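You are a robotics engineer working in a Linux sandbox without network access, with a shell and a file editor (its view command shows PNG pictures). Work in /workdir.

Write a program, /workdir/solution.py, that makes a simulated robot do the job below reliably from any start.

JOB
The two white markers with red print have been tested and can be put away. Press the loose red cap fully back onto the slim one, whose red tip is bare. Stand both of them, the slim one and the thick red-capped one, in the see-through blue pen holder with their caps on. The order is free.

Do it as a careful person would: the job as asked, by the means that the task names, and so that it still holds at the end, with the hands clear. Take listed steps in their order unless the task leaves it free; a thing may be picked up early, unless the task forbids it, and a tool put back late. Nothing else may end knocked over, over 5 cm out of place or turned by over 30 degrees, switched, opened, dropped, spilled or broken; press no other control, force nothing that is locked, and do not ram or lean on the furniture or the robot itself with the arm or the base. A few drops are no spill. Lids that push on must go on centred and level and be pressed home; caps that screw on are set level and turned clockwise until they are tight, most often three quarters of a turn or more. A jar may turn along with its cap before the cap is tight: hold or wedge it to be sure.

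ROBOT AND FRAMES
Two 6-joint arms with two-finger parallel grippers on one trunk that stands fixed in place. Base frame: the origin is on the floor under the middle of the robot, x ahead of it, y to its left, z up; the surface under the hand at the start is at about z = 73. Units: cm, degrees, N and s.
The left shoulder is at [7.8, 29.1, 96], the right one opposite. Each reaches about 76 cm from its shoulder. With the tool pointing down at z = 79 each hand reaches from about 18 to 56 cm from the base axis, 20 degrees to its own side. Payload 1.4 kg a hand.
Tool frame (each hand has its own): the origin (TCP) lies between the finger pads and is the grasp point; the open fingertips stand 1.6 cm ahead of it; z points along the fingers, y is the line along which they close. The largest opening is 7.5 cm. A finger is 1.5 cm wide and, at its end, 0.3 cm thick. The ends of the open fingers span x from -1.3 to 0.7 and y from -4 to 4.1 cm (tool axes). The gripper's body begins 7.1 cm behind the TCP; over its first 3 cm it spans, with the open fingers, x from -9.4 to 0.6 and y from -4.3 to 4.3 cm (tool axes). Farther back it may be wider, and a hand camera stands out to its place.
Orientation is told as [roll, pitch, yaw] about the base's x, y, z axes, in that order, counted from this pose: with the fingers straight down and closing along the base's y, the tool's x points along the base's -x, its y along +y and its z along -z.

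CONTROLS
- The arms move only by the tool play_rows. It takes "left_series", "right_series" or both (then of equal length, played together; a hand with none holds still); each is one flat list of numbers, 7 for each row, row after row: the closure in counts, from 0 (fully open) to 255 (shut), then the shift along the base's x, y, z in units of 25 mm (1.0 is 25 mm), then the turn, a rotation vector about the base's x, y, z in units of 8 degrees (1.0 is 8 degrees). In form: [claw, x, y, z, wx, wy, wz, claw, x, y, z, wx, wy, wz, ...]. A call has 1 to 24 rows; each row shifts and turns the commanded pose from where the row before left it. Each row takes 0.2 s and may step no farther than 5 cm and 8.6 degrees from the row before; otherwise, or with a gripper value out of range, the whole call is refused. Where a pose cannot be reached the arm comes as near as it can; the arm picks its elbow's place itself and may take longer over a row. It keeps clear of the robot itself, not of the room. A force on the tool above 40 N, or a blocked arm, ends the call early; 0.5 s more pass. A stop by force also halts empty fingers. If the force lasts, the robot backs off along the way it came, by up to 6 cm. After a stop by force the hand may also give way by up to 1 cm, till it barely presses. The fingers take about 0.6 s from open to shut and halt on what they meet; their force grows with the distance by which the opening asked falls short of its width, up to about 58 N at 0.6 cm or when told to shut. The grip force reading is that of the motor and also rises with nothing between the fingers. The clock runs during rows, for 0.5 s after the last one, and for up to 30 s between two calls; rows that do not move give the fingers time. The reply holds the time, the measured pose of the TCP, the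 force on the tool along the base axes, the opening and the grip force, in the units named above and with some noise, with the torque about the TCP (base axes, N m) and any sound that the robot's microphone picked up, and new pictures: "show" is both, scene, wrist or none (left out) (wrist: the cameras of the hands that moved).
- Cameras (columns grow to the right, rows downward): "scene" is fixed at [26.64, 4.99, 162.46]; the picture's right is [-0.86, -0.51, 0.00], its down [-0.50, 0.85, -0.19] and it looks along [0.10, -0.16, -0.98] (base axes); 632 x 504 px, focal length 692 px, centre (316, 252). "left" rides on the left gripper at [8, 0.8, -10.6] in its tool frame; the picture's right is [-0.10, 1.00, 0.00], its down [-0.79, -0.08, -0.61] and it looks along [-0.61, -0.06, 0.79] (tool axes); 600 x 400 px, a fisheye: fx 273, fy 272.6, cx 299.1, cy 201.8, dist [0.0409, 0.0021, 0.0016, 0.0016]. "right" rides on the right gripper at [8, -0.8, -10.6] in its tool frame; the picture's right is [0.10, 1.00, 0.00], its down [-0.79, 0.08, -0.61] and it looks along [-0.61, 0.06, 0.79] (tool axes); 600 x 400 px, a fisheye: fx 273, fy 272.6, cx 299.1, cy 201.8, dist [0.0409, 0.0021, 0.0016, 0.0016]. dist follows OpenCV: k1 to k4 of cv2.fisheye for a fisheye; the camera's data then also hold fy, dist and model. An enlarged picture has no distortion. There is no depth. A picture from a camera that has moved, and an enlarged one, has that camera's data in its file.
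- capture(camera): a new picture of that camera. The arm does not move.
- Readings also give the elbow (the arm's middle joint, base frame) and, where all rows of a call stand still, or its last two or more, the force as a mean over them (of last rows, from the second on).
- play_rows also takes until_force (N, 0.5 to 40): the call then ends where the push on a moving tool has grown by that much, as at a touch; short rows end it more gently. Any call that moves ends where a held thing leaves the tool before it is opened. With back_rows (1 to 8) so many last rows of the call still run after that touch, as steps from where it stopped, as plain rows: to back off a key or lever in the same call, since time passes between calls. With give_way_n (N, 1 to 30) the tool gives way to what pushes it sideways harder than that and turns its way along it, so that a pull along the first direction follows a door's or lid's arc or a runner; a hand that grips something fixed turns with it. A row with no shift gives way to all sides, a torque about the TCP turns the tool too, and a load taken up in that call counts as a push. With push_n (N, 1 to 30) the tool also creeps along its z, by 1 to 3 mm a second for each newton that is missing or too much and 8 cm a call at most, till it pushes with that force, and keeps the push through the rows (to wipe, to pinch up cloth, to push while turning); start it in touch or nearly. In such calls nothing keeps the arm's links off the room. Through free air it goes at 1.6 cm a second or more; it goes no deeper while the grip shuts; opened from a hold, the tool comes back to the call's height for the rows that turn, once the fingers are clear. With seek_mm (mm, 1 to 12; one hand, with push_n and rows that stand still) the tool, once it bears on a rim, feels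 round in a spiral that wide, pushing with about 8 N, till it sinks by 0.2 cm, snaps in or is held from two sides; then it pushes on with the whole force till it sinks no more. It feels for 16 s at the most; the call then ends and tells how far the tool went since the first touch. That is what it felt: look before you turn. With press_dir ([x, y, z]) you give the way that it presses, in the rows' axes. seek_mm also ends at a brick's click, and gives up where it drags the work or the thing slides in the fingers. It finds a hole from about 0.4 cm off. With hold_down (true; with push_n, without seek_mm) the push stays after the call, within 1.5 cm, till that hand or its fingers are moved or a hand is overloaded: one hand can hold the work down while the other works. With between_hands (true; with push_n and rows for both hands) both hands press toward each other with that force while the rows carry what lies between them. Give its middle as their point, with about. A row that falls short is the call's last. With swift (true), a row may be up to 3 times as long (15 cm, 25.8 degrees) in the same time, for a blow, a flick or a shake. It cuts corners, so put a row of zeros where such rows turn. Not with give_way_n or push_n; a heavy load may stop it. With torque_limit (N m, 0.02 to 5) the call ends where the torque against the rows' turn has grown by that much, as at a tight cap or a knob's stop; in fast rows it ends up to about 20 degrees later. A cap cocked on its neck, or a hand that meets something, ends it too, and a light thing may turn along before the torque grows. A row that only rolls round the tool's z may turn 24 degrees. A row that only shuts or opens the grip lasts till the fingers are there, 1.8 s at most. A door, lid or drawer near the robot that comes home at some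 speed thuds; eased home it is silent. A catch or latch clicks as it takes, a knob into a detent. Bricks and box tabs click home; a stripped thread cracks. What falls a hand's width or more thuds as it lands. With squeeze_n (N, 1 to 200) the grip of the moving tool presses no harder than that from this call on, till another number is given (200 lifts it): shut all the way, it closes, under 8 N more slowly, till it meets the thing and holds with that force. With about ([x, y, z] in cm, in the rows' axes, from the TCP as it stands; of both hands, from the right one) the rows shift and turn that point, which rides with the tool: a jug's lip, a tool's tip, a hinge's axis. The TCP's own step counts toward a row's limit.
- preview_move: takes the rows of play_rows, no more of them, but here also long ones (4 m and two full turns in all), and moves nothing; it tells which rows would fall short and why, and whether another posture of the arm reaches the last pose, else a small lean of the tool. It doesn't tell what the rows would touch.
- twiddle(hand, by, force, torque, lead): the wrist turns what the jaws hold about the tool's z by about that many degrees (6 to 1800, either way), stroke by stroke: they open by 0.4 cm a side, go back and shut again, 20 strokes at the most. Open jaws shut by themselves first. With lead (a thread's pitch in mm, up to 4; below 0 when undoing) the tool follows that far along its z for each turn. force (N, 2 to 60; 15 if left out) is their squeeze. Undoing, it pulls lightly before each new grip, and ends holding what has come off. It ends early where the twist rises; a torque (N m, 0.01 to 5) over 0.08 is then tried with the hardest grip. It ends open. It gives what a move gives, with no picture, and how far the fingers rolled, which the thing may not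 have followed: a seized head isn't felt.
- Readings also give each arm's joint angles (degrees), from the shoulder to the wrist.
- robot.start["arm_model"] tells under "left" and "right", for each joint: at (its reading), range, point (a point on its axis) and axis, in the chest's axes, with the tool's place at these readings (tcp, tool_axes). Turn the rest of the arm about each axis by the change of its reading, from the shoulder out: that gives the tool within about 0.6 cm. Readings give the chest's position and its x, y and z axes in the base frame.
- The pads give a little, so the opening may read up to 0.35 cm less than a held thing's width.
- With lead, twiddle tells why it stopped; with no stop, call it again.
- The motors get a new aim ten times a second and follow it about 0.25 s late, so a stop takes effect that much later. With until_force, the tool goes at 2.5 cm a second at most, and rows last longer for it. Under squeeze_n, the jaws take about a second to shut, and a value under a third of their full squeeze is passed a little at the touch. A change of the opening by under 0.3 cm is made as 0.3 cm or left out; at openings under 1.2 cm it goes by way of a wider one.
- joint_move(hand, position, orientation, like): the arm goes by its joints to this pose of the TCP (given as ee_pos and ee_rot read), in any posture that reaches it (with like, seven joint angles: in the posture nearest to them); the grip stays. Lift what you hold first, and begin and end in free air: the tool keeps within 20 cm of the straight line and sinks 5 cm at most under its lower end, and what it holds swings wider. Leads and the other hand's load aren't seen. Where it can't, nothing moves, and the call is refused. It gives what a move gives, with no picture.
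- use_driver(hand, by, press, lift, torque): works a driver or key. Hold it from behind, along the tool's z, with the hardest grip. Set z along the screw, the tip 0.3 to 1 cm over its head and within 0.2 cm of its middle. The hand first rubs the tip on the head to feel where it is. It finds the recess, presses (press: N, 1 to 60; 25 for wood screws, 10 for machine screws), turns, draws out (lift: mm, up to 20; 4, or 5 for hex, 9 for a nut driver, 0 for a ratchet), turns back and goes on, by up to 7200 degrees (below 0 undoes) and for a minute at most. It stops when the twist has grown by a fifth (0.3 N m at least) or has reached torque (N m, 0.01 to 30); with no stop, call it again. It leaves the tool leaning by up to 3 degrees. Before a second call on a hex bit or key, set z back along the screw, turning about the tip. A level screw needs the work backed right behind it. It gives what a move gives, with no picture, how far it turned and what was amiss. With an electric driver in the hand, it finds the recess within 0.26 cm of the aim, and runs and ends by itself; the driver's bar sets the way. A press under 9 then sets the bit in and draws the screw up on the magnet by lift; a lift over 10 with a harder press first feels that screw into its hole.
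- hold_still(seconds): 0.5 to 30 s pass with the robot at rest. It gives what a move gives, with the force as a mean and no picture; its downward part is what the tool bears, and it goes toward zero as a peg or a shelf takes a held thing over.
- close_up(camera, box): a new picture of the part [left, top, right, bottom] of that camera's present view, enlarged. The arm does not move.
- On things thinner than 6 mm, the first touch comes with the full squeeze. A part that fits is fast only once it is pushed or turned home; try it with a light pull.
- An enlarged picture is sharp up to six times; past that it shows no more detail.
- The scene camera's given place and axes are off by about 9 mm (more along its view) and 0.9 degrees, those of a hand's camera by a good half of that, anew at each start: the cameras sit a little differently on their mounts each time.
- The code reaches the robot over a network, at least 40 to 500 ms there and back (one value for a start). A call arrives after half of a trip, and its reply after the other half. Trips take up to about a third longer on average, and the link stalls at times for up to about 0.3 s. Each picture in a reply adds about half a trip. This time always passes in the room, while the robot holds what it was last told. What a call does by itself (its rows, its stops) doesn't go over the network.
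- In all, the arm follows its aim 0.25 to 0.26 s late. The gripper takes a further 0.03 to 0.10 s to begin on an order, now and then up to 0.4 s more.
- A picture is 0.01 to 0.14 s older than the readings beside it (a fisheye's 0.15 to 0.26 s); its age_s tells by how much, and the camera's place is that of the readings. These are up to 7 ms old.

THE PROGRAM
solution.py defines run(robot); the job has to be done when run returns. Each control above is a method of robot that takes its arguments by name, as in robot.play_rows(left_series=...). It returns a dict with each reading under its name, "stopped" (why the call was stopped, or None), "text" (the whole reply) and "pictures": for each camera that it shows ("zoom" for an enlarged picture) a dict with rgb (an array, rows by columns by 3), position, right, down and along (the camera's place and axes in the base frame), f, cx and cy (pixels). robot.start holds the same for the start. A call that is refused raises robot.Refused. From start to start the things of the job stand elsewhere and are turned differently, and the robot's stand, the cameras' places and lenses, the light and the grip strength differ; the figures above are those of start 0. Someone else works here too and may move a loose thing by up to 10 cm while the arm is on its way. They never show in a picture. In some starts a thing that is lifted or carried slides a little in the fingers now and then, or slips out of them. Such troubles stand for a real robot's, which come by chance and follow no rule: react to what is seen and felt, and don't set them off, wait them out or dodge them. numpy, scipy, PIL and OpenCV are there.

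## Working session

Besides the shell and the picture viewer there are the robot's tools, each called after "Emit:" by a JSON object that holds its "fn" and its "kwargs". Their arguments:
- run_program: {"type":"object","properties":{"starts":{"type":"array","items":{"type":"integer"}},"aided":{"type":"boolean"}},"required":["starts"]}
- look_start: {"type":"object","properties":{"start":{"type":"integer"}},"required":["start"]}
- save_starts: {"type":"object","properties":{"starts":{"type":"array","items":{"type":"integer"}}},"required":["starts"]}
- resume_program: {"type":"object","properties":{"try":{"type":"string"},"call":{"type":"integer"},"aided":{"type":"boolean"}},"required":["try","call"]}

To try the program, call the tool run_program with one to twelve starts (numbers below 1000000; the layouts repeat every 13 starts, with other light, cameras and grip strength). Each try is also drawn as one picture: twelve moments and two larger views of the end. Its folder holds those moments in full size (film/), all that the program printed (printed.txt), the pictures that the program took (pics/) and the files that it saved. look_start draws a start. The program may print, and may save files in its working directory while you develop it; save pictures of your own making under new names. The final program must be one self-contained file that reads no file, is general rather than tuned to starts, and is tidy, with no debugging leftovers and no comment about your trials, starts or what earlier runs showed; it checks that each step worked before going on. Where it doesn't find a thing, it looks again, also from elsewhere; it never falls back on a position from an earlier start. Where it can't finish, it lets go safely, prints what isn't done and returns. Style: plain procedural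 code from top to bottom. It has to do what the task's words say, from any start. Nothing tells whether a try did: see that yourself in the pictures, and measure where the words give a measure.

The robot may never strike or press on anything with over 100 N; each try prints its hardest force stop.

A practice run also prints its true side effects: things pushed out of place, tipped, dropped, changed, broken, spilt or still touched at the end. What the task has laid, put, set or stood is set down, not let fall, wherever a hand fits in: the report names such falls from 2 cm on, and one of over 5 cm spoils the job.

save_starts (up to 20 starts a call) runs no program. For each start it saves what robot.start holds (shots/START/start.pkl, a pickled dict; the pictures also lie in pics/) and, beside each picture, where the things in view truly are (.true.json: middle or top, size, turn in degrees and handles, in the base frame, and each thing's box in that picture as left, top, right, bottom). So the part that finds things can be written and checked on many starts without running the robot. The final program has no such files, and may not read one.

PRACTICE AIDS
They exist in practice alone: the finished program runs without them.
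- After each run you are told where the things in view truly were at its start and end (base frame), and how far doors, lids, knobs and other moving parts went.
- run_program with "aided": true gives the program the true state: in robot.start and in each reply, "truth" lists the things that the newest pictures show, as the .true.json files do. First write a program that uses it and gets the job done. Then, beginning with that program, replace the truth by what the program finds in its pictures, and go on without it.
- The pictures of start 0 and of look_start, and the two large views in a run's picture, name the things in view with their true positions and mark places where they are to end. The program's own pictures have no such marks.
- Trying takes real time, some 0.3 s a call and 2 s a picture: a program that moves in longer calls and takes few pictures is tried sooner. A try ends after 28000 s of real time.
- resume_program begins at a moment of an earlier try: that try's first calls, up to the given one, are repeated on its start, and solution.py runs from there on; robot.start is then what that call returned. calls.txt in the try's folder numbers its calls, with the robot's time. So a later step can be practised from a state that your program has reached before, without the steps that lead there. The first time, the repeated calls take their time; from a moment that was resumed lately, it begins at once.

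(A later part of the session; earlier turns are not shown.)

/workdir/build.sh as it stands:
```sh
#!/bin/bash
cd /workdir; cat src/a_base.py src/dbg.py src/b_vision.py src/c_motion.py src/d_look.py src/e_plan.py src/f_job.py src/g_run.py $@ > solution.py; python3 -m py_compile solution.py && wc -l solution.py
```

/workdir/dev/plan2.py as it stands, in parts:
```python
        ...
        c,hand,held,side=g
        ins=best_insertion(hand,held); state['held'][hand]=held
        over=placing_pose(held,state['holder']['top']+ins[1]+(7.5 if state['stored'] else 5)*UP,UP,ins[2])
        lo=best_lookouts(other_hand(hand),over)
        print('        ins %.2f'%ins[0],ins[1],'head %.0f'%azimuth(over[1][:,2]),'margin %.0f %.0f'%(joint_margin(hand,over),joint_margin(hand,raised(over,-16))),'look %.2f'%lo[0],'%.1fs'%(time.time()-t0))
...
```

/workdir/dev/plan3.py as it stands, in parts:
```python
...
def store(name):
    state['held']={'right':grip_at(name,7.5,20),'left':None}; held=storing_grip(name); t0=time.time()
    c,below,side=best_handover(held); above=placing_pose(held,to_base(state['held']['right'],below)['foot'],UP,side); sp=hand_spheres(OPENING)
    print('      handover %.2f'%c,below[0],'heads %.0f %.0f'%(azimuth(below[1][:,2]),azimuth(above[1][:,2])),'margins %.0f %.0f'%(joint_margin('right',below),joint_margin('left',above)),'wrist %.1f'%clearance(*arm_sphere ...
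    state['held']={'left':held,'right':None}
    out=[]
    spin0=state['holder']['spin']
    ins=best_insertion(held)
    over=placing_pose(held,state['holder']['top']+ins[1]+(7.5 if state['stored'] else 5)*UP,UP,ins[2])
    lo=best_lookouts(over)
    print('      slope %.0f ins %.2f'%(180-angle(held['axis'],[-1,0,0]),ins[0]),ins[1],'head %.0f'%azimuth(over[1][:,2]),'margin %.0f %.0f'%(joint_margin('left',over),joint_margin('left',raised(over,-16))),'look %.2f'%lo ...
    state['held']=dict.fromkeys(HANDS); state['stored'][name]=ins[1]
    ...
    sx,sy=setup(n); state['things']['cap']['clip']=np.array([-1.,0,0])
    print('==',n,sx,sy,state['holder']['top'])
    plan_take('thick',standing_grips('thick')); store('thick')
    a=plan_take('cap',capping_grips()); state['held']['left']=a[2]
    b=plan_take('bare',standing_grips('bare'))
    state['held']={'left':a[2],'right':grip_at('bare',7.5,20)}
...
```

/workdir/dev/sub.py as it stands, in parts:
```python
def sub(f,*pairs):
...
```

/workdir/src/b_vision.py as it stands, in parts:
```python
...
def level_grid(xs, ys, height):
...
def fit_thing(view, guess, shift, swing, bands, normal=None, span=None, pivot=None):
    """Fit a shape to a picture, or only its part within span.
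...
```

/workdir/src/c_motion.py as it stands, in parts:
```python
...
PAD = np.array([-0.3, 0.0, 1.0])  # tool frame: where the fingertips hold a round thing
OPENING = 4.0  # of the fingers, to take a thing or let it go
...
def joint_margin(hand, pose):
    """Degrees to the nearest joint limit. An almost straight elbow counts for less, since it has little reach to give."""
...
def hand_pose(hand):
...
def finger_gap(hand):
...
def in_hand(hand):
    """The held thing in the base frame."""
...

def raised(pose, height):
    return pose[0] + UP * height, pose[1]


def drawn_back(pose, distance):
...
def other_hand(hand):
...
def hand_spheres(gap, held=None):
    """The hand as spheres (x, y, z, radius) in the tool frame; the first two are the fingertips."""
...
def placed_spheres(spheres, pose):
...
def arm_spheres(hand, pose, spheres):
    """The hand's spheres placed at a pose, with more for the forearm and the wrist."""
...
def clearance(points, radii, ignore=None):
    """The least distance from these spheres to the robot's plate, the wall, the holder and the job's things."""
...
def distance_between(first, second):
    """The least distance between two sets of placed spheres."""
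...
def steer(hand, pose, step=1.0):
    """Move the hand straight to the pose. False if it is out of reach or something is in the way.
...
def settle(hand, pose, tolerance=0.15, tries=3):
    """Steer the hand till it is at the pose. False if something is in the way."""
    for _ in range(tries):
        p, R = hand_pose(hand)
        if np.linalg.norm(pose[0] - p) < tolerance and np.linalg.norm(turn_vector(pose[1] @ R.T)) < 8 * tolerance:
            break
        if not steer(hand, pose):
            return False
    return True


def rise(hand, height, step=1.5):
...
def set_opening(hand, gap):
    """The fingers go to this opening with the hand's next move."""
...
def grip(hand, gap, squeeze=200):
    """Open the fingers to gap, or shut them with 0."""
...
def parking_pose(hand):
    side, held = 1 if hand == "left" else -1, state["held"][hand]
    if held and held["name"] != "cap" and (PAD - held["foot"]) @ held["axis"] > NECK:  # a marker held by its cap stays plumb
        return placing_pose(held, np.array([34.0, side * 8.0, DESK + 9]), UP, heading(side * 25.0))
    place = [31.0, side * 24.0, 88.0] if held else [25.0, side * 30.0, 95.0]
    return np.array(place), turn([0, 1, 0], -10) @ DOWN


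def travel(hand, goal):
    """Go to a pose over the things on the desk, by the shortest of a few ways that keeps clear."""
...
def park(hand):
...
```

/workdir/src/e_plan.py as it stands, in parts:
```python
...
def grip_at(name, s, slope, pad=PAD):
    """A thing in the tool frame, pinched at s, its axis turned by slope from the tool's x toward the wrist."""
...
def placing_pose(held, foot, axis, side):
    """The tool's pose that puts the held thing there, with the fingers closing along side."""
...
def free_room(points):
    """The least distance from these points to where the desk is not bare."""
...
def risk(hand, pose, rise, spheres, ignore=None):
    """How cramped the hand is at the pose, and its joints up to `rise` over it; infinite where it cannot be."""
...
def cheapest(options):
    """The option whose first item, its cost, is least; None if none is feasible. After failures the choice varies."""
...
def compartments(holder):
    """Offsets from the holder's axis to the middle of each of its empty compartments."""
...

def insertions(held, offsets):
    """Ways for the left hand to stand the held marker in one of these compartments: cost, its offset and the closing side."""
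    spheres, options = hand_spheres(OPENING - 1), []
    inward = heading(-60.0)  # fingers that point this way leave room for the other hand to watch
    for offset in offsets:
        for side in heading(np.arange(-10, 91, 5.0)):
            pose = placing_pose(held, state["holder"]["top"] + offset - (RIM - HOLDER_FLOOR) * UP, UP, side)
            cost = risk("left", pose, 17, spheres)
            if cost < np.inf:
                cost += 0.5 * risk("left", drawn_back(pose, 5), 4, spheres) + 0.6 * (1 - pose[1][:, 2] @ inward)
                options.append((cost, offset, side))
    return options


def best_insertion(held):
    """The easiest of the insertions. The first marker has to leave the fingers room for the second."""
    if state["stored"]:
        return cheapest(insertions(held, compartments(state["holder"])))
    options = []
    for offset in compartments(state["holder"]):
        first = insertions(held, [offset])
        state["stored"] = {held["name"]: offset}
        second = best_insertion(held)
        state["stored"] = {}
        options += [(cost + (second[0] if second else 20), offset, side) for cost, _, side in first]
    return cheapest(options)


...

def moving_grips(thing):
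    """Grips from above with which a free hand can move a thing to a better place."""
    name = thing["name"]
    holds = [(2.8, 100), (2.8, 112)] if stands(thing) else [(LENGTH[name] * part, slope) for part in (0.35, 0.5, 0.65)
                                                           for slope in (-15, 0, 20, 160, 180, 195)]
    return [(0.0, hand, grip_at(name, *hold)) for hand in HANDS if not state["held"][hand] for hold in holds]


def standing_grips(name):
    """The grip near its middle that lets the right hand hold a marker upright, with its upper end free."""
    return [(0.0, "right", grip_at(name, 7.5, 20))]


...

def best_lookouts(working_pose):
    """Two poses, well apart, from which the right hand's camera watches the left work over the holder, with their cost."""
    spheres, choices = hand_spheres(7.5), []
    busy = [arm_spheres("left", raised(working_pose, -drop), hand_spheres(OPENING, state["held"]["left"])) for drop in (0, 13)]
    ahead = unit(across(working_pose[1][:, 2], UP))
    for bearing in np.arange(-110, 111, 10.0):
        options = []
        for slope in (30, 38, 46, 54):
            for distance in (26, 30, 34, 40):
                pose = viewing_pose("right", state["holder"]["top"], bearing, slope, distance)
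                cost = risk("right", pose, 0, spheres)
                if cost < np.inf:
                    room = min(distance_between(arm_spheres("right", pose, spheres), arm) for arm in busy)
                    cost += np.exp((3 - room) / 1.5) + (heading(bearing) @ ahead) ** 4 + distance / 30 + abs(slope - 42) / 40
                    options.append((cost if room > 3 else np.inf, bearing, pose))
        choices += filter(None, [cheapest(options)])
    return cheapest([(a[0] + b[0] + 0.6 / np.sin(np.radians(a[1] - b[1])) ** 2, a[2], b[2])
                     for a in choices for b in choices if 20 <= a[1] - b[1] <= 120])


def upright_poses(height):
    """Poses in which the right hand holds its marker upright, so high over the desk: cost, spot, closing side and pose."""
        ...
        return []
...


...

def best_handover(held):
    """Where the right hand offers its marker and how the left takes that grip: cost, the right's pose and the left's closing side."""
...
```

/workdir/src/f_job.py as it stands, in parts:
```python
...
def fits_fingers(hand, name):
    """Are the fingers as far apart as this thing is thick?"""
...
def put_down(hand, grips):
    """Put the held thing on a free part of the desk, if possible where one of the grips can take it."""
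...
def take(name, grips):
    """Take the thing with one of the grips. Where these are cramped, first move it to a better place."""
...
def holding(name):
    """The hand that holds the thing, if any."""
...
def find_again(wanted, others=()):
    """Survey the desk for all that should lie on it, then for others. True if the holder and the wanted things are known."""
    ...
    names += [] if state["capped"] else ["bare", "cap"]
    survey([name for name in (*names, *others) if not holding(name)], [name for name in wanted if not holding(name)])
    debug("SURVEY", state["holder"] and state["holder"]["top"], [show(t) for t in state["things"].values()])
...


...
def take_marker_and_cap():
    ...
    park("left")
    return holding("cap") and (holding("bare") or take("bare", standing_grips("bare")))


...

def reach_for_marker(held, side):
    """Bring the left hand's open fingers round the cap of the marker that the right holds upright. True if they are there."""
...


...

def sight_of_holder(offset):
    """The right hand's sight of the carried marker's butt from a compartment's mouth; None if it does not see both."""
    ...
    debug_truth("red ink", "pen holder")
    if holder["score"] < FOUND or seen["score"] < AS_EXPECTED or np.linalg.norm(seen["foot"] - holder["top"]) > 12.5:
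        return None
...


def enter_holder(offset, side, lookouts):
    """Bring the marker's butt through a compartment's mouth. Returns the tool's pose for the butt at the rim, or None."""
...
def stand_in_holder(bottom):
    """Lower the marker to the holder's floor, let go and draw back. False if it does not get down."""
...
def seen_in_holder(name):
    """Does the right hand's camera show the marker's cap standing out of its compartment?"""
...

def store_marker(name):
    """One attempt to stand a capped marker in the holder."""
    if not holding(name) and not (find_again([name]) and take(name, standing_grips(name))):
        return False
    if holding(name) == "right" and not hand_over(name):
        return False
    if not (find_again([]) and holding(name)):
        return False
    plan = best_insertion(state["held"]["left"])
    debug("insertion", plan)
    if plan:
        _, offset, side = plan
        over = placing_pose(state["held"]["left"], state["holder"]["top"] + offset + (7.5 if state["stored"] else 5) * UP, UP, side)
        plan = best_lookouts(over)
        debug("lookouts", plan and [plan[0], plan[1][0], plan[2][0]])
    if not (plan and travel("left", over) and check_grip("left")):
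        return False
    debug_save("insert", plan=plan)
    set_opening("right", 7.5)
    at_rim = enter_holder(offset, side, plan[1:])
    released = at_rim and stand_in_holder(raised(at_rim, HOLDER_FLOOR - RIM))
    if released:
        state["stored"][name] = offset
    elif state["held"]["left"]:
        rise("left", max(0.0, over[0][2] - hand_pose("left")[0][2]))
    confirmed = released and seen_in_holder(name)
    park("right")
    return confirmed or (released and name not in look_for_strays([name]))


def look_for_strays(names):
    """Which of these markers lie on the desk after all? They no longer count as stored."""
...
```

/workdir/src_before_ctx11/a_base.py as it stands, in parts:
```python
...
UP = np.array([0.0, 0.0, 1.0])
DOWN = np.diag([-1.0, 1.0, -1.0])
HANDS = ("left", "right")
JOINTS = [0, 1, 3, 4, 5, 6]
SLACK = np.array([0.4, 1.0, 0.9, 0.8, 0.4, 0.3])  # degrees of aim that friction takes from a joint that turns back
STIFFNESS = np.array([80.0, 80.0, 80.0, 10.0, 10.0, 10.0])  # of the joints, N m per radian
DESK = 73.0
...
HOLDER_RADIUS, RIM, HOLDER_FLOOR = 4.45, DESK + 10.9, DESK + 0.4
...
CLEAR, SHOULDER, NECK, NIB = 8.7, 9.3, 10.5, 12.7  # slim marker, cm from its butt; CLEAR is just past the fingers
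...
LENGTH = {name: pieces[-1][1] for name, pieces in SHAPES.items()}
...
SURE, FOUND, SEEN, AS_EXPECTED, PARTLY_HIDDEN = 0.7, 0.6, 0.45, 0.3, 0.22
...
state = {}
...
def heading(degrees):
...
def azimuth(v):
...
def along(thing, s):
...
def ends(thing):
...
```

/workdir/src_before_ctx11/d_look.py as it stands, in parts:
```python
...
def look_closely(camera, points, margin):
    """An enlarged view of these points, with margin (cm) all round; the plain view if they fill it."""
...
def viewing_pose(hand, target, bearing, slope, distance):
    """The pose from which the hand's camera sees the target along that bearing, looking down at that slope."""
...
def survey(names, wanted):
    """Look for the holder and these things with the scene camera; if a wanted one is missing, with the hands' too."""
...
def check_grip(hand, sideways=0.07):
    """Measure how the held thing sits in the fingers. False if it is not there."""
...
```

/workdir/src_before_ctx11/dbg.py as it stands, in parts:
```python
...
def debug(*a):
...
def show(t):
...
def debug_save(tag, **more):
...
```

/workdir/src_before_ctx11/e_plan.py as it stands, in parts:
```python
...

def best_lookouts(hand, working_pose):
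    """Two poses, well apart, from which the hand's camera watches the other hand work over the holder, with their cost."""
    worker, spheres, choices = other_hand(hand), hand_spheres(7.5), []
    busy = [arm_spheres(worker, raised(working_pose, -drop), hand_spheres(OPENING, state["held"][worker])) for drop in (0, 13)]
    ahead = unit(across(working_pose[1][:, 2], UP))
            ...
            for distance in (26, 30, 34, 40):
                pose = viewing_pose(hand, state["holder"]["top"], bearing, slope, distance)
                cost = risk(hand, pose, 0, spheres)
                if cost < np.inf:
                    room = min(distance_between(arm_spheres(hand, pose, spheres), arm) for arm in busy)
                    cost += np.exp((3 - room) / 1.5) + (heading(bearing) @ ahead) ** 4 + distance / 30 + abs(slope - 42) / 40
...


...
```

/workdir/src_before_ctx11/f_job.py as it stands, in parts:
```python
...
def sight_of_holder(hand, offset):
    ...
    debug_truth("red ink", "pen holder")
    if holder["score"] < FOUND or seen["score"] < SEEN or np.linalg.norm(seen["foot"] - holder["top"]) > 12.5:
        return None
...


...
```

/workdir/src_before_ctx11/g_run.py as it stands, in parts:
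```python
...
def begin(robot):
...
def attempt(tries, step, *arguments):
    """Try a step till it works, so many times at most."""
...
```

```bash
cd /workdir && ls runs | sed 's/_start.*//' | uniq -c | tr '\n' ' '; echo; for d in runs/029_* runs/030_* runs/031_* runs/032_*; do [ -f $d/log.txt ] || continue; echo "== $d"; grep "SURVEY" $d/log.txt | sed 's/axis [^s]*score [0-9.]*//g; s/ mid//g; s/  */ /g' | awk '{k=$0; sub(/^[^ ]* /,"",k); if (k!=p) print; p=k}' | cut -c1-150 | head -${N:-3}; done 2>/dev/null | head -120
```

```text
      1 002       1 003       3 004       1 005       1 006       1 007       1 008       1 009       1 010       3 011       1 012       1 013       1 014       1 015       1 016       1 017       3 018       1 019       6 020      11 021       8 022       8 023      12 024       3 025       1 026       1 027      11 028      12 029       1 030       1 031       6 032 
== runs/029_start600
[4|7] SURVEY [47.46 -0.86 83.9 ] [thick [38.81 11.94 73.85] , bare [39. -4.38 73.65] , cap [29.23 3.96 75.15] ]
[49|37] SURVEY [47.46 -0.86 83.9 ] [thick [28.33 -8.07 73.85] , bare [39. -4.37 73.65] , cap [29.26 3.93 75.15] ]
[127|86] SURVEY [47.5 -0.84 83.9 ] [bare [39. -4.37 73.65] , cap [29.21 3.98 75.15] ]
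== runs/029_start601
[4|8] SURVEY [51.63 -4.04 83.9 ] [thick [41.05 5.5 73.85] , bare [ 41.31 -11.25 73.65] ]
[56|41] SURVEY [51.63 -4.04 83.9 ] [thick [ 30.45 -14.25 73.85] , bare [ 41.31 -11.24 73.65] ]
[150|96] SURVEY [51.64 -4.05 83.9 ] [bare [ 41.32 -11.24 73.65] , cap [29.8 -2.34 75.15] ]
== runs/029_start602
[4|7] SURVEY [ 59.82 -10.47 83.9 ] [thick [49.9 -1.06 73.85] , bare [ 50.11 -17.42 73.65] , cap [40.07 -8.88 75.15] ]
[42|38] SURVEY [ 59.82 -10.47 83.9 ] [thick [45. 1.95 73.85] , bare [ 50.11 -17.42 73.65] , cap [40.09 -8.9 75.15] ]
[105|87] SURVEY [ 59.82 -10.47 83.9 ] [bare [ 50.11 -17.42 73.65] , cap [40.08 -8.89 75.15] ]
== runs/029_start603
[4|7] SURVEY [59.27 -8.75 83.9 ] [thick [48.97 -0.71 73.85] , bare [ 49.24 -17.3 73.65] , cap [39.17 -8.71 75.15] ]
[47|38] SURVEY [59.27 -8.75 83.9 ] [thick [ 28.93 -12.23 73.85] , bare [ 49.24 -17.29 73.65] , cap [39.19 -8.71 75.15] ]
[72|57] SURVEY [59.27 -8.75 83.9 ] [thick [ 29.57 -11.99 73.85] , bare [ 49.24 -17.29 73.65] , cap [39.09 -8.74 75.15] ]
== runs/029_start605
[4|7] SURVEY [56.05 -2.38 83.9 ] [thick [44.87 9.21 73.85] , bare [44.88 -7.3 73.65] , cap [34.71 1.49 75.15] ]
[42|38] SURVEY [56.04 -2.38 83.9 ] [thick [33.77 18.13 73.85] , bare [44.88 -7.31 73.65] , cap [34.78 1.44 75.15] ]
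[62|57] SURVEY [56.05 -2.38 83.9 ] [thick [38.55 16.14 73.85] , bare [44.88 -7.3 73.65] , cap [34.86 1.4 75.15] ]
== runs/029_start606
[4|7] SURVEY [ 53.3 -11.43 83.9 ] [thick [44.09 -1.27 73.85] , bare [ 44.41 -17.98 73.65] , cap [34.1 -9.38 75.15] ]
[41|38] SURVEY [ 53.3 -11.43 83.9 ] [thick [36.36 12.94 73.85] , bare [ 44.41 -17.98 73.65] , cap [34.11 -9.38 75.15] ]
[61|57] SURVEY [ 53.3 -11.43 83.9 ] [thick [36.56 13.03 73.85] , bare [ 44.41 -17.98 73.65] , cap [34.09 -9.37 75.15] ]
== runs/029_start607
[4|7] SURVEY [56.28 -3.26 83.9 ] [thick [45.03 5.75 73.85] , bare [ 45.28 -10.94 73.65] , cap [35.11 -2.37 75.15] ]
[47|43] SURVEY [56.28 -3.26 83.9 ] [thick [33.06 14.14 73.85] , bare [ 45.28 -10.91 73.65] , cap [35.12 -2.35 75.15] ]
[70|64] SURVEY [56.28 -3.26 83.9 ] [thick [41.57 21.25 73.85] , bare [ 45.28 -10.91 73.65] , cap [35.1 -2.37 75.15] ]
== runs/029_start608
[4|7] SURVEY [ 53.08 -11.29 83.9 ] [thick [43.47 -2.14 73.85] , bare [ 47.71 -19.54 73.65] , cap [ 33.69 -10.23 75.15] ]
[41|38] SURVEY [ 53.08 -11.29 83.9 ] [thick [ 28.36 -20.11 73.85] , bare [ 47.71 -19.54 73.65] , cap [ 33.68 -10.22 75.15] ]
[105|89] SURVEY [ 53.09 -11.3 83.9 ] [bare [ 47.72 -19.56 73.65] , cap [ 33.69 -10.22 75.15] ]
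== runs/029_start609
[3|7] SURVEY [ 52.17 -12.4 83.9 ] [thick [42.07 -0.57 73.85] , bare [ 42.33 -17.45 73.65] , cap [32.12 -8.73 75.15] ]
[44|37] SURVEY [ 52.17 -12.4 83.9 ] [thick [34.96 17.56 73.85] , bare [ 42.33 -17.44 73.65] , cap [32.11 -8.7 75.15] ]
[61|51] SURVEY [ 52.17 -12.4 83.9 ] [thick [34.96 17.56 73.85] , bare [ 42.32 -17.45 73.65] , cap [32.11 -8.71 75.15] ]
== runs/029_start610
[3|7] SURVEY [61.1 -9.48 83.9 ] [thick [51.36 1.55 73.85] , bare [ 51.51 -15.1 73.65] , cap [41.38 -6.51 75.15] ]
[39|36] SURVEY [61.1 -9.48 83.9 ] [thick [34.85 -7.01 73.85] , bare [ 51.51 -15.1 73.65] , cap [41.39 -6.54 75.15] ]
[99|83] SURVEY [61.1 -9.48 83.9 ] [bare [ 51.51 -15.1 73.65] , cap [41.42 -6.57 75.15] ]
== runs/029_start611
[3|7] SURVEY [55.45 -4.6 83.9 ] [thick [45.23 1.7 73.85] , bare [ 45.53 -14.62 73.65] , cap [35.55 -6.28 75.15] ]
[43|37] SURVEY [55.45 -4.6 83.9 ] [thick [ 30.09 -12.67 73.85] , bare [ 45.53 -14.62 73.65] , cap [35.54 -6.29 75.15] ]
[93|69] SURVEY [55.44 -4.6 83.9 ] [bare [ 45.53 -14.62 73.65] , cap [35.56 -6.28 75.15] ]
== runs/029_start612
[4|7] SURVEY [58.46 -1.77 83.9 ] [thick [49.34 9.88 73.85] , bare [49.59 -6.8 73.65] , cap [39.49 1.87 75.15] ]
[49|39] SURVEY [58.46 -1.77 83.9 ] [thick [36.33 18.07 73.85] , bare [49.59 -6.79 73.65] , cap [39.5 1.86 75.15] ]
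[121|91] SURVEY [58.46 -1.77 83.9 ] [bare [49.59 -6.79 73.65] , cap [39.5 1.86 75.15] ]
== runs/032_start600
[4|7] SURVEY [47.46 -0.86 83.9 ] [thick [38.81 11.94 73.85] , bare [39. -4.38 73.65] , cap [29.23 3.96 75.15] ]
[78|62] SURVEY [47.47 -0.86 83.9 ] [thick [28.42 -7.96 73.85] , bare [39. -4.37 73.65] , cap [29.24 3.94 75.15] ]
[150|117] SURVEY [47.46 -0.86 83.9 ] [thick [ 27.63 -11.95 73.85] , bare [39. -4.37 73.65] , cap [29.24 3.95 75.15] ]
== runs/032_start602
[4|7] SURVEY [ 59.82 -10.47 83.9 ] [thick [49.9 -1.06 73.85] , bare [ 50.11 -17.42 73.65] , cap [40.07 -8.88 75.15] ]
[62|63] SURVEY [ 59.82 -10.47 83.9 ] [thick [44.69 1.91 73.85] , bare [ 50.11 -17.42 73.65] , cap [40.06 -8.87 75.15] ]
[125|121] SURVEY [ 59.82 -10.47 83.9 ] [thick [ 33.19 -14.38 73.85] , bare [ 50.11 -17.42 73.65] , cap [40.08 -8.89 75.15] ]
== runs/032_start603
[4|7] SURVEY [59.27 -8.76 83.9 ] [thick [48.97 -0.71 73.85] , bare [ 49.24 -17.3 73.65] , cap [39.14 -8.73 75.15] ]
[74|67] SURVEY [59.27 -8.75 83.9 ] [thick [ 28.65 -12.44 73.85] , bare [ 49.24 -17.3 73.65] , cap [39.18 -8.71 75.15] ]
[139|123] SURVEY [59.27 -8.76 83.9 ] [thick [ 28.2 -11.18 73.85] , bare [ 49.24 -17.29 73.65] , cap [39.09 -8.74 75.15] ]
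== runs/032_start605
[4|7] SURVEY [56.05 -2.38 83.9 ] [thick [44.87 9.21 73.85] , bare [44.88 -7.3 73.65] , cap [34.71 1.49 75.15] ]
[63|63] SURVEY [56.04 -2.38 83.9 ] [thick [33.9 17.96 73.85] , bare [44.88 -7.31 73.65] , cap [34.78 1.44 75.15] ]
[118|120] SURVEY [56.05 -2.38 83.9 ] [thick [33.93 17.45 73.85] , bare [44.88 -7.31 73.65] , cap [34.72 1.47 75.15] ]
== runs/032_start606
[4|7] SURVEY [ 53.3 -11.43 83.9 ] [thick [44.09 -1.27 73.85] , bare [ 44.41 -17.98 73.65] , cap [34.09 -9.37 75.15] ]
[62|63] SURVEY [ 53.3 -11.43 83.9 ] [thick [40.05 1.03 73.85] , bare [ 44.41 -17.98 73.65] , cap [34.08 -9.37 75.15] ]
[124|120] SURVEY [ 53.3 -11.43 83.9 ] [thick [ 28.59 -15.1 73.85] , bare [ 44.41 -17.98 73.65] , cap [34.11 -9.38 75.15] ]
== runs/032_start607
[4|7] SURVEY [56.28 -3.26 83.9 ] [thick [45.03 5.75 73.85] , bare [ 45.28 -10.94 73.65] , cap [35.1 -2.37 75.15] ]
[63|63] SURVEY [56.28 -3.26 83.9 ] [thick [ 33.37 -13.31 73.85] , bare [ 45.28 -10.9 73.65] , cap [35.1 -2.38 75.15] ]
[121|121] SURVEY [56.28 -3.26 83.9 ] [thick [29.3 -9.39 73.85] , bare [ 45.28 -10.9 73.65] , cap [35.11 -2.36 75.15] ]
```

```bash
cd /workdir && python3 - <<'E'
exec(open('dev/sub.py').read())
s=open('src/e_plan.py').read()
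a=s.index('def insertions'); b=s.index('def moving_grips')
s=s[:a]+'''def insertions(hand, held, offsets):
    """Ways to stand the held marker in one of these compartments: cost, its offset and the closing side."""
    spheres, options = hand_spheres(OPENING - 1), []
    inward = heading(-60.0 * LEFTWARD[hand])  # fingers that point this way leave room for the other hand to watch
    for offset in offsets:
        for side in heading(azimuth(inward) + np.arange(50, 131, 5.0)):
            pose = placing_pose(held, state["holder"]["top"] + offset - (RIM - HOLDER_FLOOR) * UP, UP, side)
            cost = risk(hand, pose, 17, spheres)
            if cost < np.inf:
                cost += 0.5 * risk(hand, drawn_back(pose, 5), 4, spheres) + 0.6 * (1 - pose[1][:, 2] @ inward)
                options.append((cost, offset, side))
    return options


def best_insertion(hand, held):
    """The easiest of the insertions. The first marker has to leave the fingers room for the second."""
    if state["stored"]:
        return cheapest(insertions(hand, held, compartments(state["holder"])))
    options = []
    for offset in compartments(state["holder"]):
        first = insertions(hand, held, [offset])
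        state["stored"] = {held["name"]: offset}
        second = first and best_insertion(hand, held)
        state["stored"] = {}
        options += [(cost + (second[0] if second else 20), offset, side) for cost, _, side in first]
    return cheapest(options)


def storing_grip(name):
    """The grip by the cap's end that lets a hand, if possible the left, stand the marker in the holder: cost, hand, grip."""
    grips = [(hand, grip_at(name, 12.3, slope, PAD - [0, 0, 0.3])) for hand in HANDS for slope in (156, 160, 164)]
    plans = [best_insertion(hand, held) for hand, held in grips]
    return cheapest((plan[0] + 4 * (hand == "right"), hand, held) for plan, (hand, held) in zip(plans, grips) if plan)


'''+s[b:]
s=s.replace('''def standing_grips(name):
    """The grip near its middle that lets the right hand hold a marker upright, with its upper end free."""
    return [(0.0, "right", grip_at(name, 7.5, 20))]''','''def standing_grips(hand, name):
    """The grip near its middle that lets the hand hold a marker upright, with its upper end free."""
    return [(0.0, hand, grip_at(name, 7.5, 20))]''')
a=s.index('def upright_poses')
s=s[:a]+'''def upright_poses(hand, height):
    """Poses in which the hand holds its marker upright, so high over the desk: cost, spot, closing side and pose."""
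    marker, spheres, options = state["held"][hand], hand_spheres(OPENING), []
    if pinched_at(marker) > SHOULDER - 1.2:  # the fingers are where the other hand has to work
        return []
    for spot in level_grid(np.arange(27, 40, 2.0), LEFTWARD[hand] * np.arange(-10, 9, 2.0), DESK + height).reshape(-1, 3):
        for side in heading(-90 - LEFTWARD[hand] * np.arange(108, 121, 4.0)):
            pose = placing_pose(marker, spot, UP, side)
            cost = risk(hand, pose, 4, spheres)
            if cost < np.inf:
                options.append((cost + 3 * np.exp(-clearance(*arm_spheres(hand, pose, spheres[:0])) / 1.5), spot, side, pose))
    return options


def cramping(hand, pose, other_pose, spheres):
    """A cost for the hands and the arms coming near each other at these poses."""
    hands = distance_between(placed_spheres(spheres, pose), placed_spheres(spheres, other_pose))
    arms = distance_between(arm_spheres(hand, pose, spheres[:0]), arm_spheres(other_hand(hand), other_pose, spheres[:0]))
    return 2 * np.exp(-hands) + np.exp((6 - arms) / 2)


def best_capping():
    """Where the right hand stands the marker and how the left brings the cap: cost, spot and both closing sides."""
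    spheres, options = hand_spheres(1.2), []
    for cost, spot, marker_side, below in upright_poses("right", 0):
        cost += np.exp(1.5 - free_room([spot])) + 0.5 * np.exp(-free_room([below[0] + below[1] @ [-9.4, 0, -7.1]]) / 2)
        for cap_side in heading(np.arange(-55, -29, 5.0)):
            above = placing_pose(state["held"]["left"], spot + SHOULDER * UP, UP, cap_side)
            cramped = risk("left", above, 8, spheres) + cramping("right", below, above, spheres)
            options.append((cost + cramped, spot, marker_side, cap_side))
    return cheapest(options)


def best_handover(taker, held):
    """How the other hand offers its marker for that grip: cost, the giver's pose and the taker's closing side."""
    giver, spheres, options = other_hand(taker), hand_spheres(OPENING), []
    for cost, spot, _, below in upright_poses(giver, 6.5):
        cost += risk(giver, drawn_back(below, 5), 0, spheres)
        for side in heading(90 - LEFTWARD[taker] * np.arange(70, 111, 10.0)) if cost < np.inf else []:
            above = placing_pose(held, spot, UP, side)
            reaching = risk(taker, above, 0, spheres) + risk(taker, drawn_back(above, 8), 0, spheres)
            options.append((cost + reaching + cramping(giver, below, above, spheres), below, side))
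    return cheapest(options)
'''
s=s.replace('''def best_lookouts(working_pose):
    """Two poses, well apart, from which the right hand's camera watches the left work over the holder, with their cost."""
    spheres, choices = hand_spheres(7.5), []
    busy = [arm_spheres("left", raised(working_pose, -drop), hand_spheres(OPENING, state["held"]["left"])) for drop in (0, 13)]''','''def best_lookouts(hand, working_pose):
    """Two poses, well apart, from which the hand's camera watches the other hand work over the holder, with their cost."""
    worker, spheres, choices = other_hand(hand), hand_spheres(7.5), []
    busy = [arm_spheres(worker, raised(working_pose, -drop), hand_spheres(OPENING, state["held"][worker])) for drop in (0, 13)]''')
s=s.replace('''viewing_pose("right", state["holder"]["top"], bearing, slope, distance)
                cost = risk("right", pose, 0, spheres)''','''viewing_pose(hand, state["holder"]["top"], bearing, slope, distance)
                cost = risk(hand, pose, 0, spheres)''').replace('distance_between(arm_spheres("right", pose, spheres), arm) for arm in busy','distance_between(arm_spheres(hand, pose, spheres), arm) for arm in busy')
open('src/e_plan.py','w').write(s)

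sub('src/a_base.py','''HANDS = ("left", "right")
''','''HANDS = ("left", "right")
LEFTWARD = {"left": 1, "right": -1}
''')
sub('src/c_motion.py','''    side, held = 1 if hand == "left" else -1, state["held"][hand]
    if held and held["name"] != "cap" and (PAD - held["foot"]) @ held["axis"] > NECK:  # a marker held by its cap stays plumb
        return placing_pose(held, np.array([34.0, side * 8.0, DESK + 9]), UP, heading(side * 25.0))
''','''    side, held = LEFTWARD[hand], state["held"][hand]
    if hangs(hand):
        return placing_pose(held, np.array([34.0, side * 8.0, DESK + 9]), UP, heading(90 - side * 65.0))
''','''def raised(pose, height):''','''def pinched_at(held):
    """How far from its foot the fingers have a thing."""
    return (PAD - held["foot"]) @ held["axis"]


def hangs(hand):
    """Does the hand have a marker by the end of its cap? Then it has to keep it plumb."""
    return bool(state["held"][hand]) and pinched_at(state["held"][hand]) > NECK


def raised(pose, height):''')

old=open('src_before_ctx11/f_job.py').read()
s=open('src/f_job.py').read()
s=s.replace('standing_grips("bare")','standing_grips("right", "bare")')
a=s.index('def reach_for_marker'); b=s.index('def look_for_strays')
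mid=old[old.index('def sight_of_holder'):old.index('def store_marker')]
mid=mid.replace('seen["score"] < SEEN or','seen["score"] < AS_EXPECTED or').replace('''    p, R = hand_pose(hand)
    steer(hand, (p - 5 * R[:, 2] + UP, R))''','''    steer(hand, raised(drawn_back(hand_pose(hand), 5), 1))''')
s=s[:a]+'''def reach_for_marker(hand, held, side):
    """Bring the open fingers round the cap of the marker that the other hand holds upright. True if they are there."""
    giver = other_hand(hand)
    marker = in_hand(giver)
    set_opening(hand, OPENING + 0.5)
    if not travel(hand, drawn_back(placing_pose(held, marker["foot"], marker["axis"], side), 8)):
        return False
    view = look_closely(hand, [along(marker, 7), ends(marker)[1]], 6)
    normal = np.cross(UP, ends(marker)[1] - view["position"])
    marker = fit_thing(view, marker, [0.8, 1.8, 1.6], [4, 1], [0.9, 0.5, 0.25, 0.12], normal, (CLEAR, LENGTH[held["name"]]))
    debug("   offered", show(marker), "for giver", show(in_hand(giver)))
    for distance, spread in ((4, 0.8), (1.5, 0.3), (0, 0.2)):
        if marker["score"] < SEEN or not state["held"][giver]:
            return False
        view = look_closely(hand, ends(marker), 2)
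        marker = fit_thing(view, marker, [0.3, 0.3, spread], [2, 6 * spread], [0.3, 0.15, 0.08], normal, None, 11.5)
        pose = placing_pose(held, marker["foot"], marker["axis"], side)
        debug("   take over", show(marker), "at", hand_pose(hand)[0])
        if marker["score"] < SEEN or not settle(hand, drawn_back(pose, distance), 0.2 + distance / 10):
            return False
    debug("   off", np.linalg.norm(pose[0] - hand_pose(hand)[0]))
    return np.linalg.norm(pose[0] - hand_pose(hand)[0]) < 0.6


def hand_over(taker, held):
    """Pass a marker from the hand that has its middle to the taker, from which it then hangs by its cap."""
    giver, plan = other_hand(taker), best_handover(taker, held)
    debug("handover", plan and [plan[0], plan[1][0], plan[2]], held)
    if not plan:
        put_down(giver, standing_grips(giver, held["name"]))
        return False
    if not (travel(giver, plan[1]) and check_grip(giver)):
        return False
    debug_save("handover", plan=plan)
    if reach_for_marker(taker, held, plan[2]):
        grip(taker, 0)
    debug("   gap", finger_gap(taker))
    if fits_fingers(taker, held["name"]):
        state["held"][giver], state["held"][taker] = None, held
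    free = giver if state["held"][taker] else taker
    grip(free, OPENING)
    steer(free, drawn_back(hand_pose(free), 5))
    return check_grip(taker, 0.15)


def take_by_cap(name):
    """Get the marker to hang by its cap from a hand that reaches the holder."""
    plan = storing_grip(name) if holding(name) or find_again([name]) else None
    if not plan:
        return False
    _, taker, held = plan
    grips = standing_grips(other_hand(taker), name)
    if holding(name) == taker:
        return hangs(taker) or (put_down(taker, grips) and take_by_cap(name))
    return (holding(name) or take(name, grips)) and hand_over(taker, held)


'''+mid+'''def store_marker(name):
    """One attempt to stand a capped marker in the holder."""
    if not (take_by_cap(name) and find_again([]) and holding(name)):
        return False
    hand = holding(name)
    watcher = other_hand(hand)
    plan = best_insertion(hand, state["held"][hand])
    debug("insertion", hand, plan)
    if plan:
        _, offset, side = plan
        over = placing_pose(state["held"][hand], state["holder"]["top"] + offset + (7.5 if state["stored"] else 5) * UP, UP, side)
        plan = best_lookouts(watcher, over)
        debug("lookouts", plan and [plan[0], plan[1][0], plan[2][0]])
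    if not (plan and travel(hand, over) and check_grip(hand)):
        return False
    debug_save("insert", plan=plan)
    set_opening(watcher, 7.5)
    at_rim = enter_holder(hand, offset, side, plan[1:])
    released = at_rim and stand_in_holder(hand, raised(at_rim, HOLDER_FLOOR - RIM))
    if released:
        state["stored"][name] = offset
    elif state["held"][hand]:
        rise(hand, max(0.0, over[0][2] - hand_pose(hand)[0][2]))
    confirmed = released and seen_in_holder(watcher, name)
    park(watcher)
    return confirmed or (released and name not in look_for_strays([name]))


'''+s[b:]
s=s.replace('''    survey([name for name in (*names, *others) if not holding(name)], [name for name in wanted if not holding(name)])''','''    survey([name for name in (*names, *others) if not holding(name)], [name for name in wanted if not holding(name)])''')
open('src/f_job.py','w').write(s)
sub('dev/plan3.py',"best_lookouts(over)","best_lookouts(other_hand(hand),over)","state['held']={'right':grip_at(name,7.5,20),'left':None}; held=storing_grip(name); t0=time.time()","t0=time.time(); _,hand,held=storing_grip(name); giver=other_hand(hand); state['held']={giver:grip_at(name,7.5,20),hand:None}",
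 "best_handover(held)","best_handover(hand,held)","state['held']['right'],below)['foot']","state['held'][giver],below)['foot']","(joint_margin('right',below),joint_margin('left',above)),'wrist %.1f'%clearance(*arm_spheres('right',below,sp[:0])),'%.1fs'","(joint_margin(giver,below),joint_margin(hand,above)),'wrist %.1f'%clearance(*arm_spheres(giver,below,sp[:0])),hand,'%.1fs'",
 "state['held']={'left':held,'right':None}","state['held']={hand:held,giver:None}","best_insertion(held)","best_insertion(hand,held)","(joint_margin('left',over),joint_margin('left',raised(over,-16))),","(joint_margin(hand,over),joint_margin(hand,raised(over,-16))),'park %.0f'%joint_margin(hand,parking_pose(hand)),",
 "standing_grips('thick')","standing_grips('right','thick')","standing_grips('bare')","standing_grips('right','bare')",
 "    print('==',n","    if len(sys.argv)>1 and sys.argv[1]=='04': state['holder']['top']+=[4,-8,0]\n    print('==',n")
E
./build.sh; python3 dev/plan3.py 1 4 11 12 | grep -v "direct"; python3 dev/plan3.py 04
```

```text
1825 solution.py
== 1 50.0 -6.6 [58.8 -1.6 83.9]
      handover 0.36 [35.31 -2.78 87.62] heads 112 -80 margins 18 39 wrist 9.4 left 1.1s
      slope 160 ins 3.65 [ 2.14 -1.21  0.  ] head -50 margin 31 47 park 23 look 4.01
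   capping 1.35 [31.  8. 73.] 30 -30 margins 18 22 arms 7.4 wrist 5.6
      handover 0.35 [35.31 -2.78 87.62] heads 112 -80 margins 18 39 wrist 10.4 left 0.8s
      slope 160 ins 1.77 [-2.25  1.    0.  ] head -50 margin 45 57 park 23 look 4.04
== 4 50.0 -16.6 [59.8 -9.7 83.9]
      handover 0.54 [27.37 -4.75 87.62] heads 116 -90 margins 19 28 wrist 8.6 left 1.1s
      slope 164 ins 3.98 [-1.12 -2.19  0.  ] head -45 margin 27 40 park 20 look 5.00
   capping 1.33 [31.  8. 73.] 30 -30 margins 18 22 arms 7.4 wrist 6.7
      handover 0.40 [35.31 -2.78 87.62] heads 112 -80 margins 18 35 wrist 6.7 left 0.7s
      slope 164 ins 1.96 [-2.14  1.22  0.  ] head -70 margin 20 38 park 20 look 3.95
== 11 40.0 -16.6 [ 49.8 -11.6  83.9]
      handover 0.71 [27.31 -4.78 87.62] heads 112 -90 margins 18 31 wrist 5.2 left 1.0s
      slope 160 ins 3.60 [-0.06 -2.46  0.  ] head -60 margin 41 56 park 23 look 4.37
   capping 3.04 [27. -2. 73.] 18 -35 margins 15 24 arms 4.8 wrist 4.5
      handover 0.61 [29.26 -2.8  87.62] heads 108 -90 margins 18 33 wrist 4.4 left 0.5s
      slope 160 ins 1.76 [-0.17  2.45  0.  ] head -65 margin 45 58 park 23 look 3.68
== 12 50.0 -16.6 [ 59.5 -10.8  83.9]
      handover 0.54 [27.37 -4.75 87.62] heads 116 -90 margins 19 28 wrist 8.6 left 1.0s
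      slope 164 ins 4.07 [ 2.   -1.43  0.  ] head -40 margin 18 30 park 20 look 4.80
   capping 1.34 [31.  8. 73.] 30 -30 margins 18 22 arms 7.4 wrist 6.7
      handover 0.39 [31.37 -2.75 87.62] heads 116 -90 margins 19 37 wrist 8.3 left 0.7s
      slope 160 ins 1.78 [-1.99  1.44  0.  ] head -50 margin 26 45 park 23 look 4.40
== 4 50.0 -16.6 [ 63.8 -17.7  83.9]
   thick direct 0.67 right ax [ 0.94  0.   -0.34] side [-0.99  0.   -0.12] margin 21 clear 5.8 | move 0.42
      handover 0.30 [29.26  8.8  87.62] heads -108 90 margins 20 41 wrist 13.9 right 0.9s
      slope 160 ins 3.76 [1.32 2.07 0.  ] head 40 margin 39 56 park 23 look 5.99
   cap direct 0.12 left ax [-0.37  0.   -0.93] side [0.17 0.98 0.  ] margin 26 clear 6.3 | move 0.02
   bare direct 0.16 right ax [ 0.94  0.   -0.34] side [-1.  0.  0.] margin 36 clear 4.8 | move 0.16
   capping 1.16 [35. 10. 73.] 30 -30 margins 18 18 arms 8.4 wrist 11.4
      handover 0.30 [29.26  8.8  87.62] heads -108 90 margins 20 41 wrist 13.9 right 0.7s
      slope 160 ins 1.88 [-1.12 -2.19  0.  ] head 25 margin 53 53 park 23 look 5.98
```

```bash
cd /workdir && cat > /tmp/first.py <<'E'


def run(robot):
    begin(robot)
    attempt(2, store_marker, "thick")
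    attempt(2, empty_hands)
E
./build.sh /tmp/first.py
```

```text
1831 solution.py
```

Emit:
{"fn": "run_program", "kwargs": {"starts": [702,706,713,703]}}

```text
start 702: the program ran to its end; ended at 93 s after 70 calls; force stops 0; side effects: none; picture: runs/033_start702/film.png
truly, at the start (base frame, cm): red ink permanent marker middle [44.8, 0.4, 73.8], turned 179.0 degrees; pen holder top [55.2, -6.3, 73.4], turned -153.0 degrees; red ink slim permanent marker middle [45.0, -16.6, 73.6], turned 180.0 degrees; slim permanent marker cap middle [34.9, -8.0, 75.1], turned 180.0 degrees; refillable permanent marker cap middle [46.8, 11.4, 73.8], turned 117.0 degrees; permanent marker cap middle [44.7, -4.7, 73.8], turned 179.0 degrees; fineliner cap middle [50.1, 2.7, 73.6], turned 56.0 degrees; black ink refillable permanent marker middle [51.4, 13.7, 73.8], turned 117.0 degrees; pen holder middle [55.2, -6.3, 78.4], turned -153.0 degrees; fineliner middle [54.5, -0.2, 73.5], turned 56.0 degrees; rubber stamp middle [49.0, 27.0, 76.9], turned -160.0 degrees; slim permanent marker cap middle [65.9, -0.7, 73.7], turned 28.0 degrees; slim whiteboard marker cap middle [69.3, 3.5, 73.7], turned 20.0 degrees; black ink slim permanent marker middle [68.3, -5.2, 73.7], turned 28.0 degrees; black ink slim whiteboard marker middle [71.0, -1.3, 73.7], turned 20.0 degrees; gel pen cap middle [73.2, 4.3, 73.6], turned -163.0 degrees
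truly, at the end (base frame, cm): red ink permanent marker middle [56.8, -8.5, 80.0], turned 80.0 degrees; pen holder top [55.1, -6.3, 73.4], turned -153.0 degrees; red ink slim permanent marker middle [45.0, -16.6, 73.6], turned 180.0 degrees; slim permanent marker cap middle [34.9, -8.0, 75.1], turned 180.0 degrees; rubber stamp middle [49.0, 27.0, 76.9], turned -160.0 degrees; refillable permanent marker cap middle [46.8, 11.4, 73.8], turned 117.0 degrees; ink pad middle [50.0, 41.0, 73.8], turned 180.0 degrees; black ink refillable permanent marker middle [51.4, 13.7, 73.8], turned 117.0 degrees; permanent marker cap middle [56.8, -8.5, 85.2], turned 80.0 degrees; marker refill pot middle [50.0, 56.0, 76.5], turned -120.0 degrees; pen holder middle [55.1, -6.3, 78.4], turned -153.0 degrees; fineliner cap middle [50.1, 2.7, 73.6], turned 56.0 degrees; curled top note middle [63.7, -27.2, 75.9], its own corners [[68.0, -26.7, 79.0], [59.6, -28.8, 79.0], [59.8, -29.6, 73.6], [68.2, -27.5, 73.6]], 36% lying open; click pen middle [63.0, -26.2, 74.0], turned 104.0 degrees; sticky note pad middle [63.2, -25.2, 73.3], turned -166.0 degrees; block of packing slips middle [64.0, 32.5, 73.5], turned -172.0 degrees

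start 706: the program ran to its end; ended at 109 s after 75 calls; force stops 0; side effects: none; picture: runs/033_start706/film.png
truly, at the start (base frame, cm): red ink permanent marker middle [49.8, 0.4, 73.8], turned 179.0 degrees; pen holder top [59.8, -9.7, 73.4], turned 158.0 degrees; red ink slim permanent marker middle [50.0, -16.6, 73.6], turned 180.0 degrees; slim permanent marker cap middle [39.9, -8.0, 75.1], turned 180.0 degrees; refillable permanent marker cap middle [51.8, 11.4, 73.8], turned 117.0 degrees; permanent marker cap middle [49.7, -4.7, 73.8], turned 179.0 degrees; black ink refillable permanent marker middle [56.4, 13.7, 73.8], turned 117.0 degrees; rubber stamp middle [54.0, 27.0, 76.9], turned -160.0 degrees; pen holder middle [59.8, -9.7, 78.4], turned 158.0 degrees; fineliner cap middle [63.2, 0.0, 73.6], turned 7.0 degrees; fineliner middle [64.0, -5.2, 73.5], turned 7.0 degrees; curled top note middle [68.7, -27.2, 75.9], its own corners [[73.0, -26.7, 79.0], [64.6, -28.8, 79.0], [64.8, -29.6, 73.6], [73.2, -27.5, 73.6]], 36% lying open; sticky note pad middle [68.2, -25.2, 73.3], turned -166.0 degrees; click pen middle [68.0, -26.2, 74.0], turned 104.0 degrees; ink pad middle [55.0, 41.0, 73.8], turned 180.0 degrees; slim permanent marker cap middle [70.9, -0.7, 73.7], turned 28.0 degrees
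truly, at the end (base frame, cm): red ink permanent marker middle [62.0, -11.1, 80.0], turned 87.0 degrees; pen holder top [59.8, -9.7, 73.4], turned 158.0 degrees; red ink slim permanent marker middle [50.0, -16.6, 73.6], turned 180.0 degrees; slim permanent marker cap middle [39.9, -8.0, 75.1], turned 180.0 degrees; rubber stamp middle [54.0, 27.0, 76.9], turned -160.0 degrees; refillable permanent marker cap middle [51.8, 11.4, 73.8], turned 117.0 degrees; ink pad middle [55.0, 41.0, 73.8], turned 180.0 degrees; black ink refillable permanent marker middle [56.4, 13.7, 73.8], turned 117.0 degrees; permanent marker cap middle [62.0, -11.1, 85.2], turned 87.0 degrees; pen holder middle [59.8, -9.7, 78.4], turned 158.0 degrees; marker refill pot middle [55.0, 56.0, 76.5], turned -120.0 degrees
truly, parts that move: click pen button slides from 0 (shut) to 8 (open) mm: -0 at the start, -0 to -0 on the way, -0 at the end

start 713: the program ran to its end; ended at 119 s after 73 calls; force stops 0; side effects: none; picture: runs/033_start713/film.png
truly, at the start (base frame, cm): red ink permanent marker middle [39.8, 0.4, 73.8], turned 179.0 degrees; pen holder top [49.8, -11.6, 73.4], turned 9.0 degrees; red ink slim permanent marker middle [40.0, -16.6, 73.6], turned 180.0 degrees; ink pad middle [45.0, 41.0, 73.8], turned 180.0 degrees; marker refill pot middle [45.0, 56.0, 76.5], turned -120.0 degrees; rubber stamp middle [44.0, 27.0, 76.9], turned -160.0 degrees; mesh pen pot middle [45.5, 69.0, 77.9], turned 180.0 degrees; slim permanent marker cap middle [29.9, -8.0, 75.1], turned 180.0 degrees; block of packing slips middle [59.0, 32.5, 73.5], turned -172.0 degrees; fineliner cap middle [47.4, -23.4, 73.5], turned 12.0 degrees; fineliner middle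 [46.3, -18.3, 73.5], turned 12.0 degrees; pen holder middle [49.8, -11.6, 78.4], turned 9.0 degrees; permanent marker cap middle [39.7, -4.7, 73.8], turned 179.0 degrees; paper tray middle [66.5, 57.5, 76.2], turned 180.0 degrees; clean sheet middle [66.5, 57.5, 73.4], its own corners [[77.0, 72.3, 73.4], [56.0, 72.3, 73.4], [56.0, 42.6, 73.5], [77.0, 42.6, 73.4]], 100% lying open; black ink refillable permanent marker middle [46.4, 13.7, 73.8], turned 117.0 degrees
truly, at the end (base frame, cm): red ink permanent marker middle [50.0, -14.4, 80.0], turned 80.0 degrees; pen holder top [49.8, -11.6, 73.4], turned 9.0 degrees; red ink slim permanent marker middle [40.0, -16.6, 73.6], turned 180.0 degrees; rubber stamp middle [44.0, 27.0, 76.9], turned -160.0 degrees; slim permanent marker cap middle [29.9, -8.0, 75.1], turned 180.0 degrees; permanent marker cap middle [50.0, -14.4, 85.2], turned 80.0 degrees; fineliner cap middle [47.4, -23.4, 73.5], turned 12.0 degrees; ink pad middle [45.0, 41.0, 73.8], turned 180.0 degrees; refillable permanent marker cap middle [41.8, 11.4, 73.8], turned 117.0 degrees; fineliner middle [46.3, -18.3, 73.5], turned 12.0 degrees; black ink refillable permanent marker middle [46.4, 13.7, 73.8], turned 117.0 degrees; pen holder middle [49.8, -11.6, 78.4], turned 9.0 degrees; marker refill pot middle [45.0, 56.0, 76.5], turned -120.0 degrees; curled top note middle [58.7, -27.2, 75.9], its own corners [[63.0, -26.7, 79.0], [54.7, -28.8, 79.0], [54.8, -29.6, 73.6], [63.2, -27.5, 73.6]], 36% lying open; click pen middle [58.0, -26.2, 74.0], turned 104.0 degrees; sticky note pad middle [58.2, -25.2, 73.3], turned -166.0 degrees
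truly, parts that move: click pen button slides from 0 (shut) to 8 (open) mm: -0 at the start, -0 to -0 on the way, -0 at the end

start 703: the program ran to its end; ended at 125 s after 106 calls; force stops 0; side effects: none; picture: runs/033_start703/film.png
truly, at the start (base frame, cm): red ink permanent marker middle [49.8, 10.4, 73.8], turned 179.0 degrees; pen holder top [58.8, -1.6, 73.4], turned 71.0 degrees; red ink slim permanent marker middle [50.0, -6.6, 73.6], turned 180.0 degrees; slim permanent marker cap middle [39.9, 2.0, 75.1], turned 180.0 degrees; permanent marker cap middle [49.7, 5.3, 73.8], turned 179.0 degrees; pen holder middle [58.8, -1.6, 78.4], turned 71.0 degrees; rubber stamp middle [54.0, 37.0, 76.9], turned -160.0 degrees; ink pad middle [55.0, 51.0, 73.8], turned 180.0 degrees; fineliner middle [63.6, -5.5, 73.5], turned -79.0 degrees; marker refill pot middle [55.0, 66.0, 76.5], turned -120.0 degrees; refillable permanent marker cap middle [51.8, 21.4, 73.8], turned 117.0 degrees; curled top note middle [68.7, -17.2, 75.9], its own corners [[73.0, -16.7, 79.0], [64.7, -18.8, 79.0], [64.8, -19.6, 73.6], [73.2, -17.5, 73.6]], 36% lying open; sticky note pad middle [68.2, -15.2, 73.3], turned -166.0 degrees
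truly, at the end (base frame, cm): red ink permanent marker middle [61.0, -3.1, 80.0], turned 97.0 degrees; pen holder top [58.8, -1.6, 73.4], turned 71.0 degrees; red ink slim permanent marker middle [50.0, -6.6, 73.6], turned 180.0 degrees; refillable permanent marker cap middle [51.8, 21.4, 73.8], turned 117.0 degrees; rubber stamp middle [54.0, 37.0, 76.9], turned -160.0 degrees; slim permanent marker cap middle [39.9, 2.0, 75.1], turned 180.0 degrees; black ink refillable permanent marker middle [56.4, 23.7, 73.8], turned 117.0 degrees; ink pad middle [55.0, 51.0, 73.8], turned 180.0 degrees
truly, parts that move: click pen button slides from 0 (shut) to 8 (open) mm: -0 at the start, -0 to -0 on the way, -0 at the end
```

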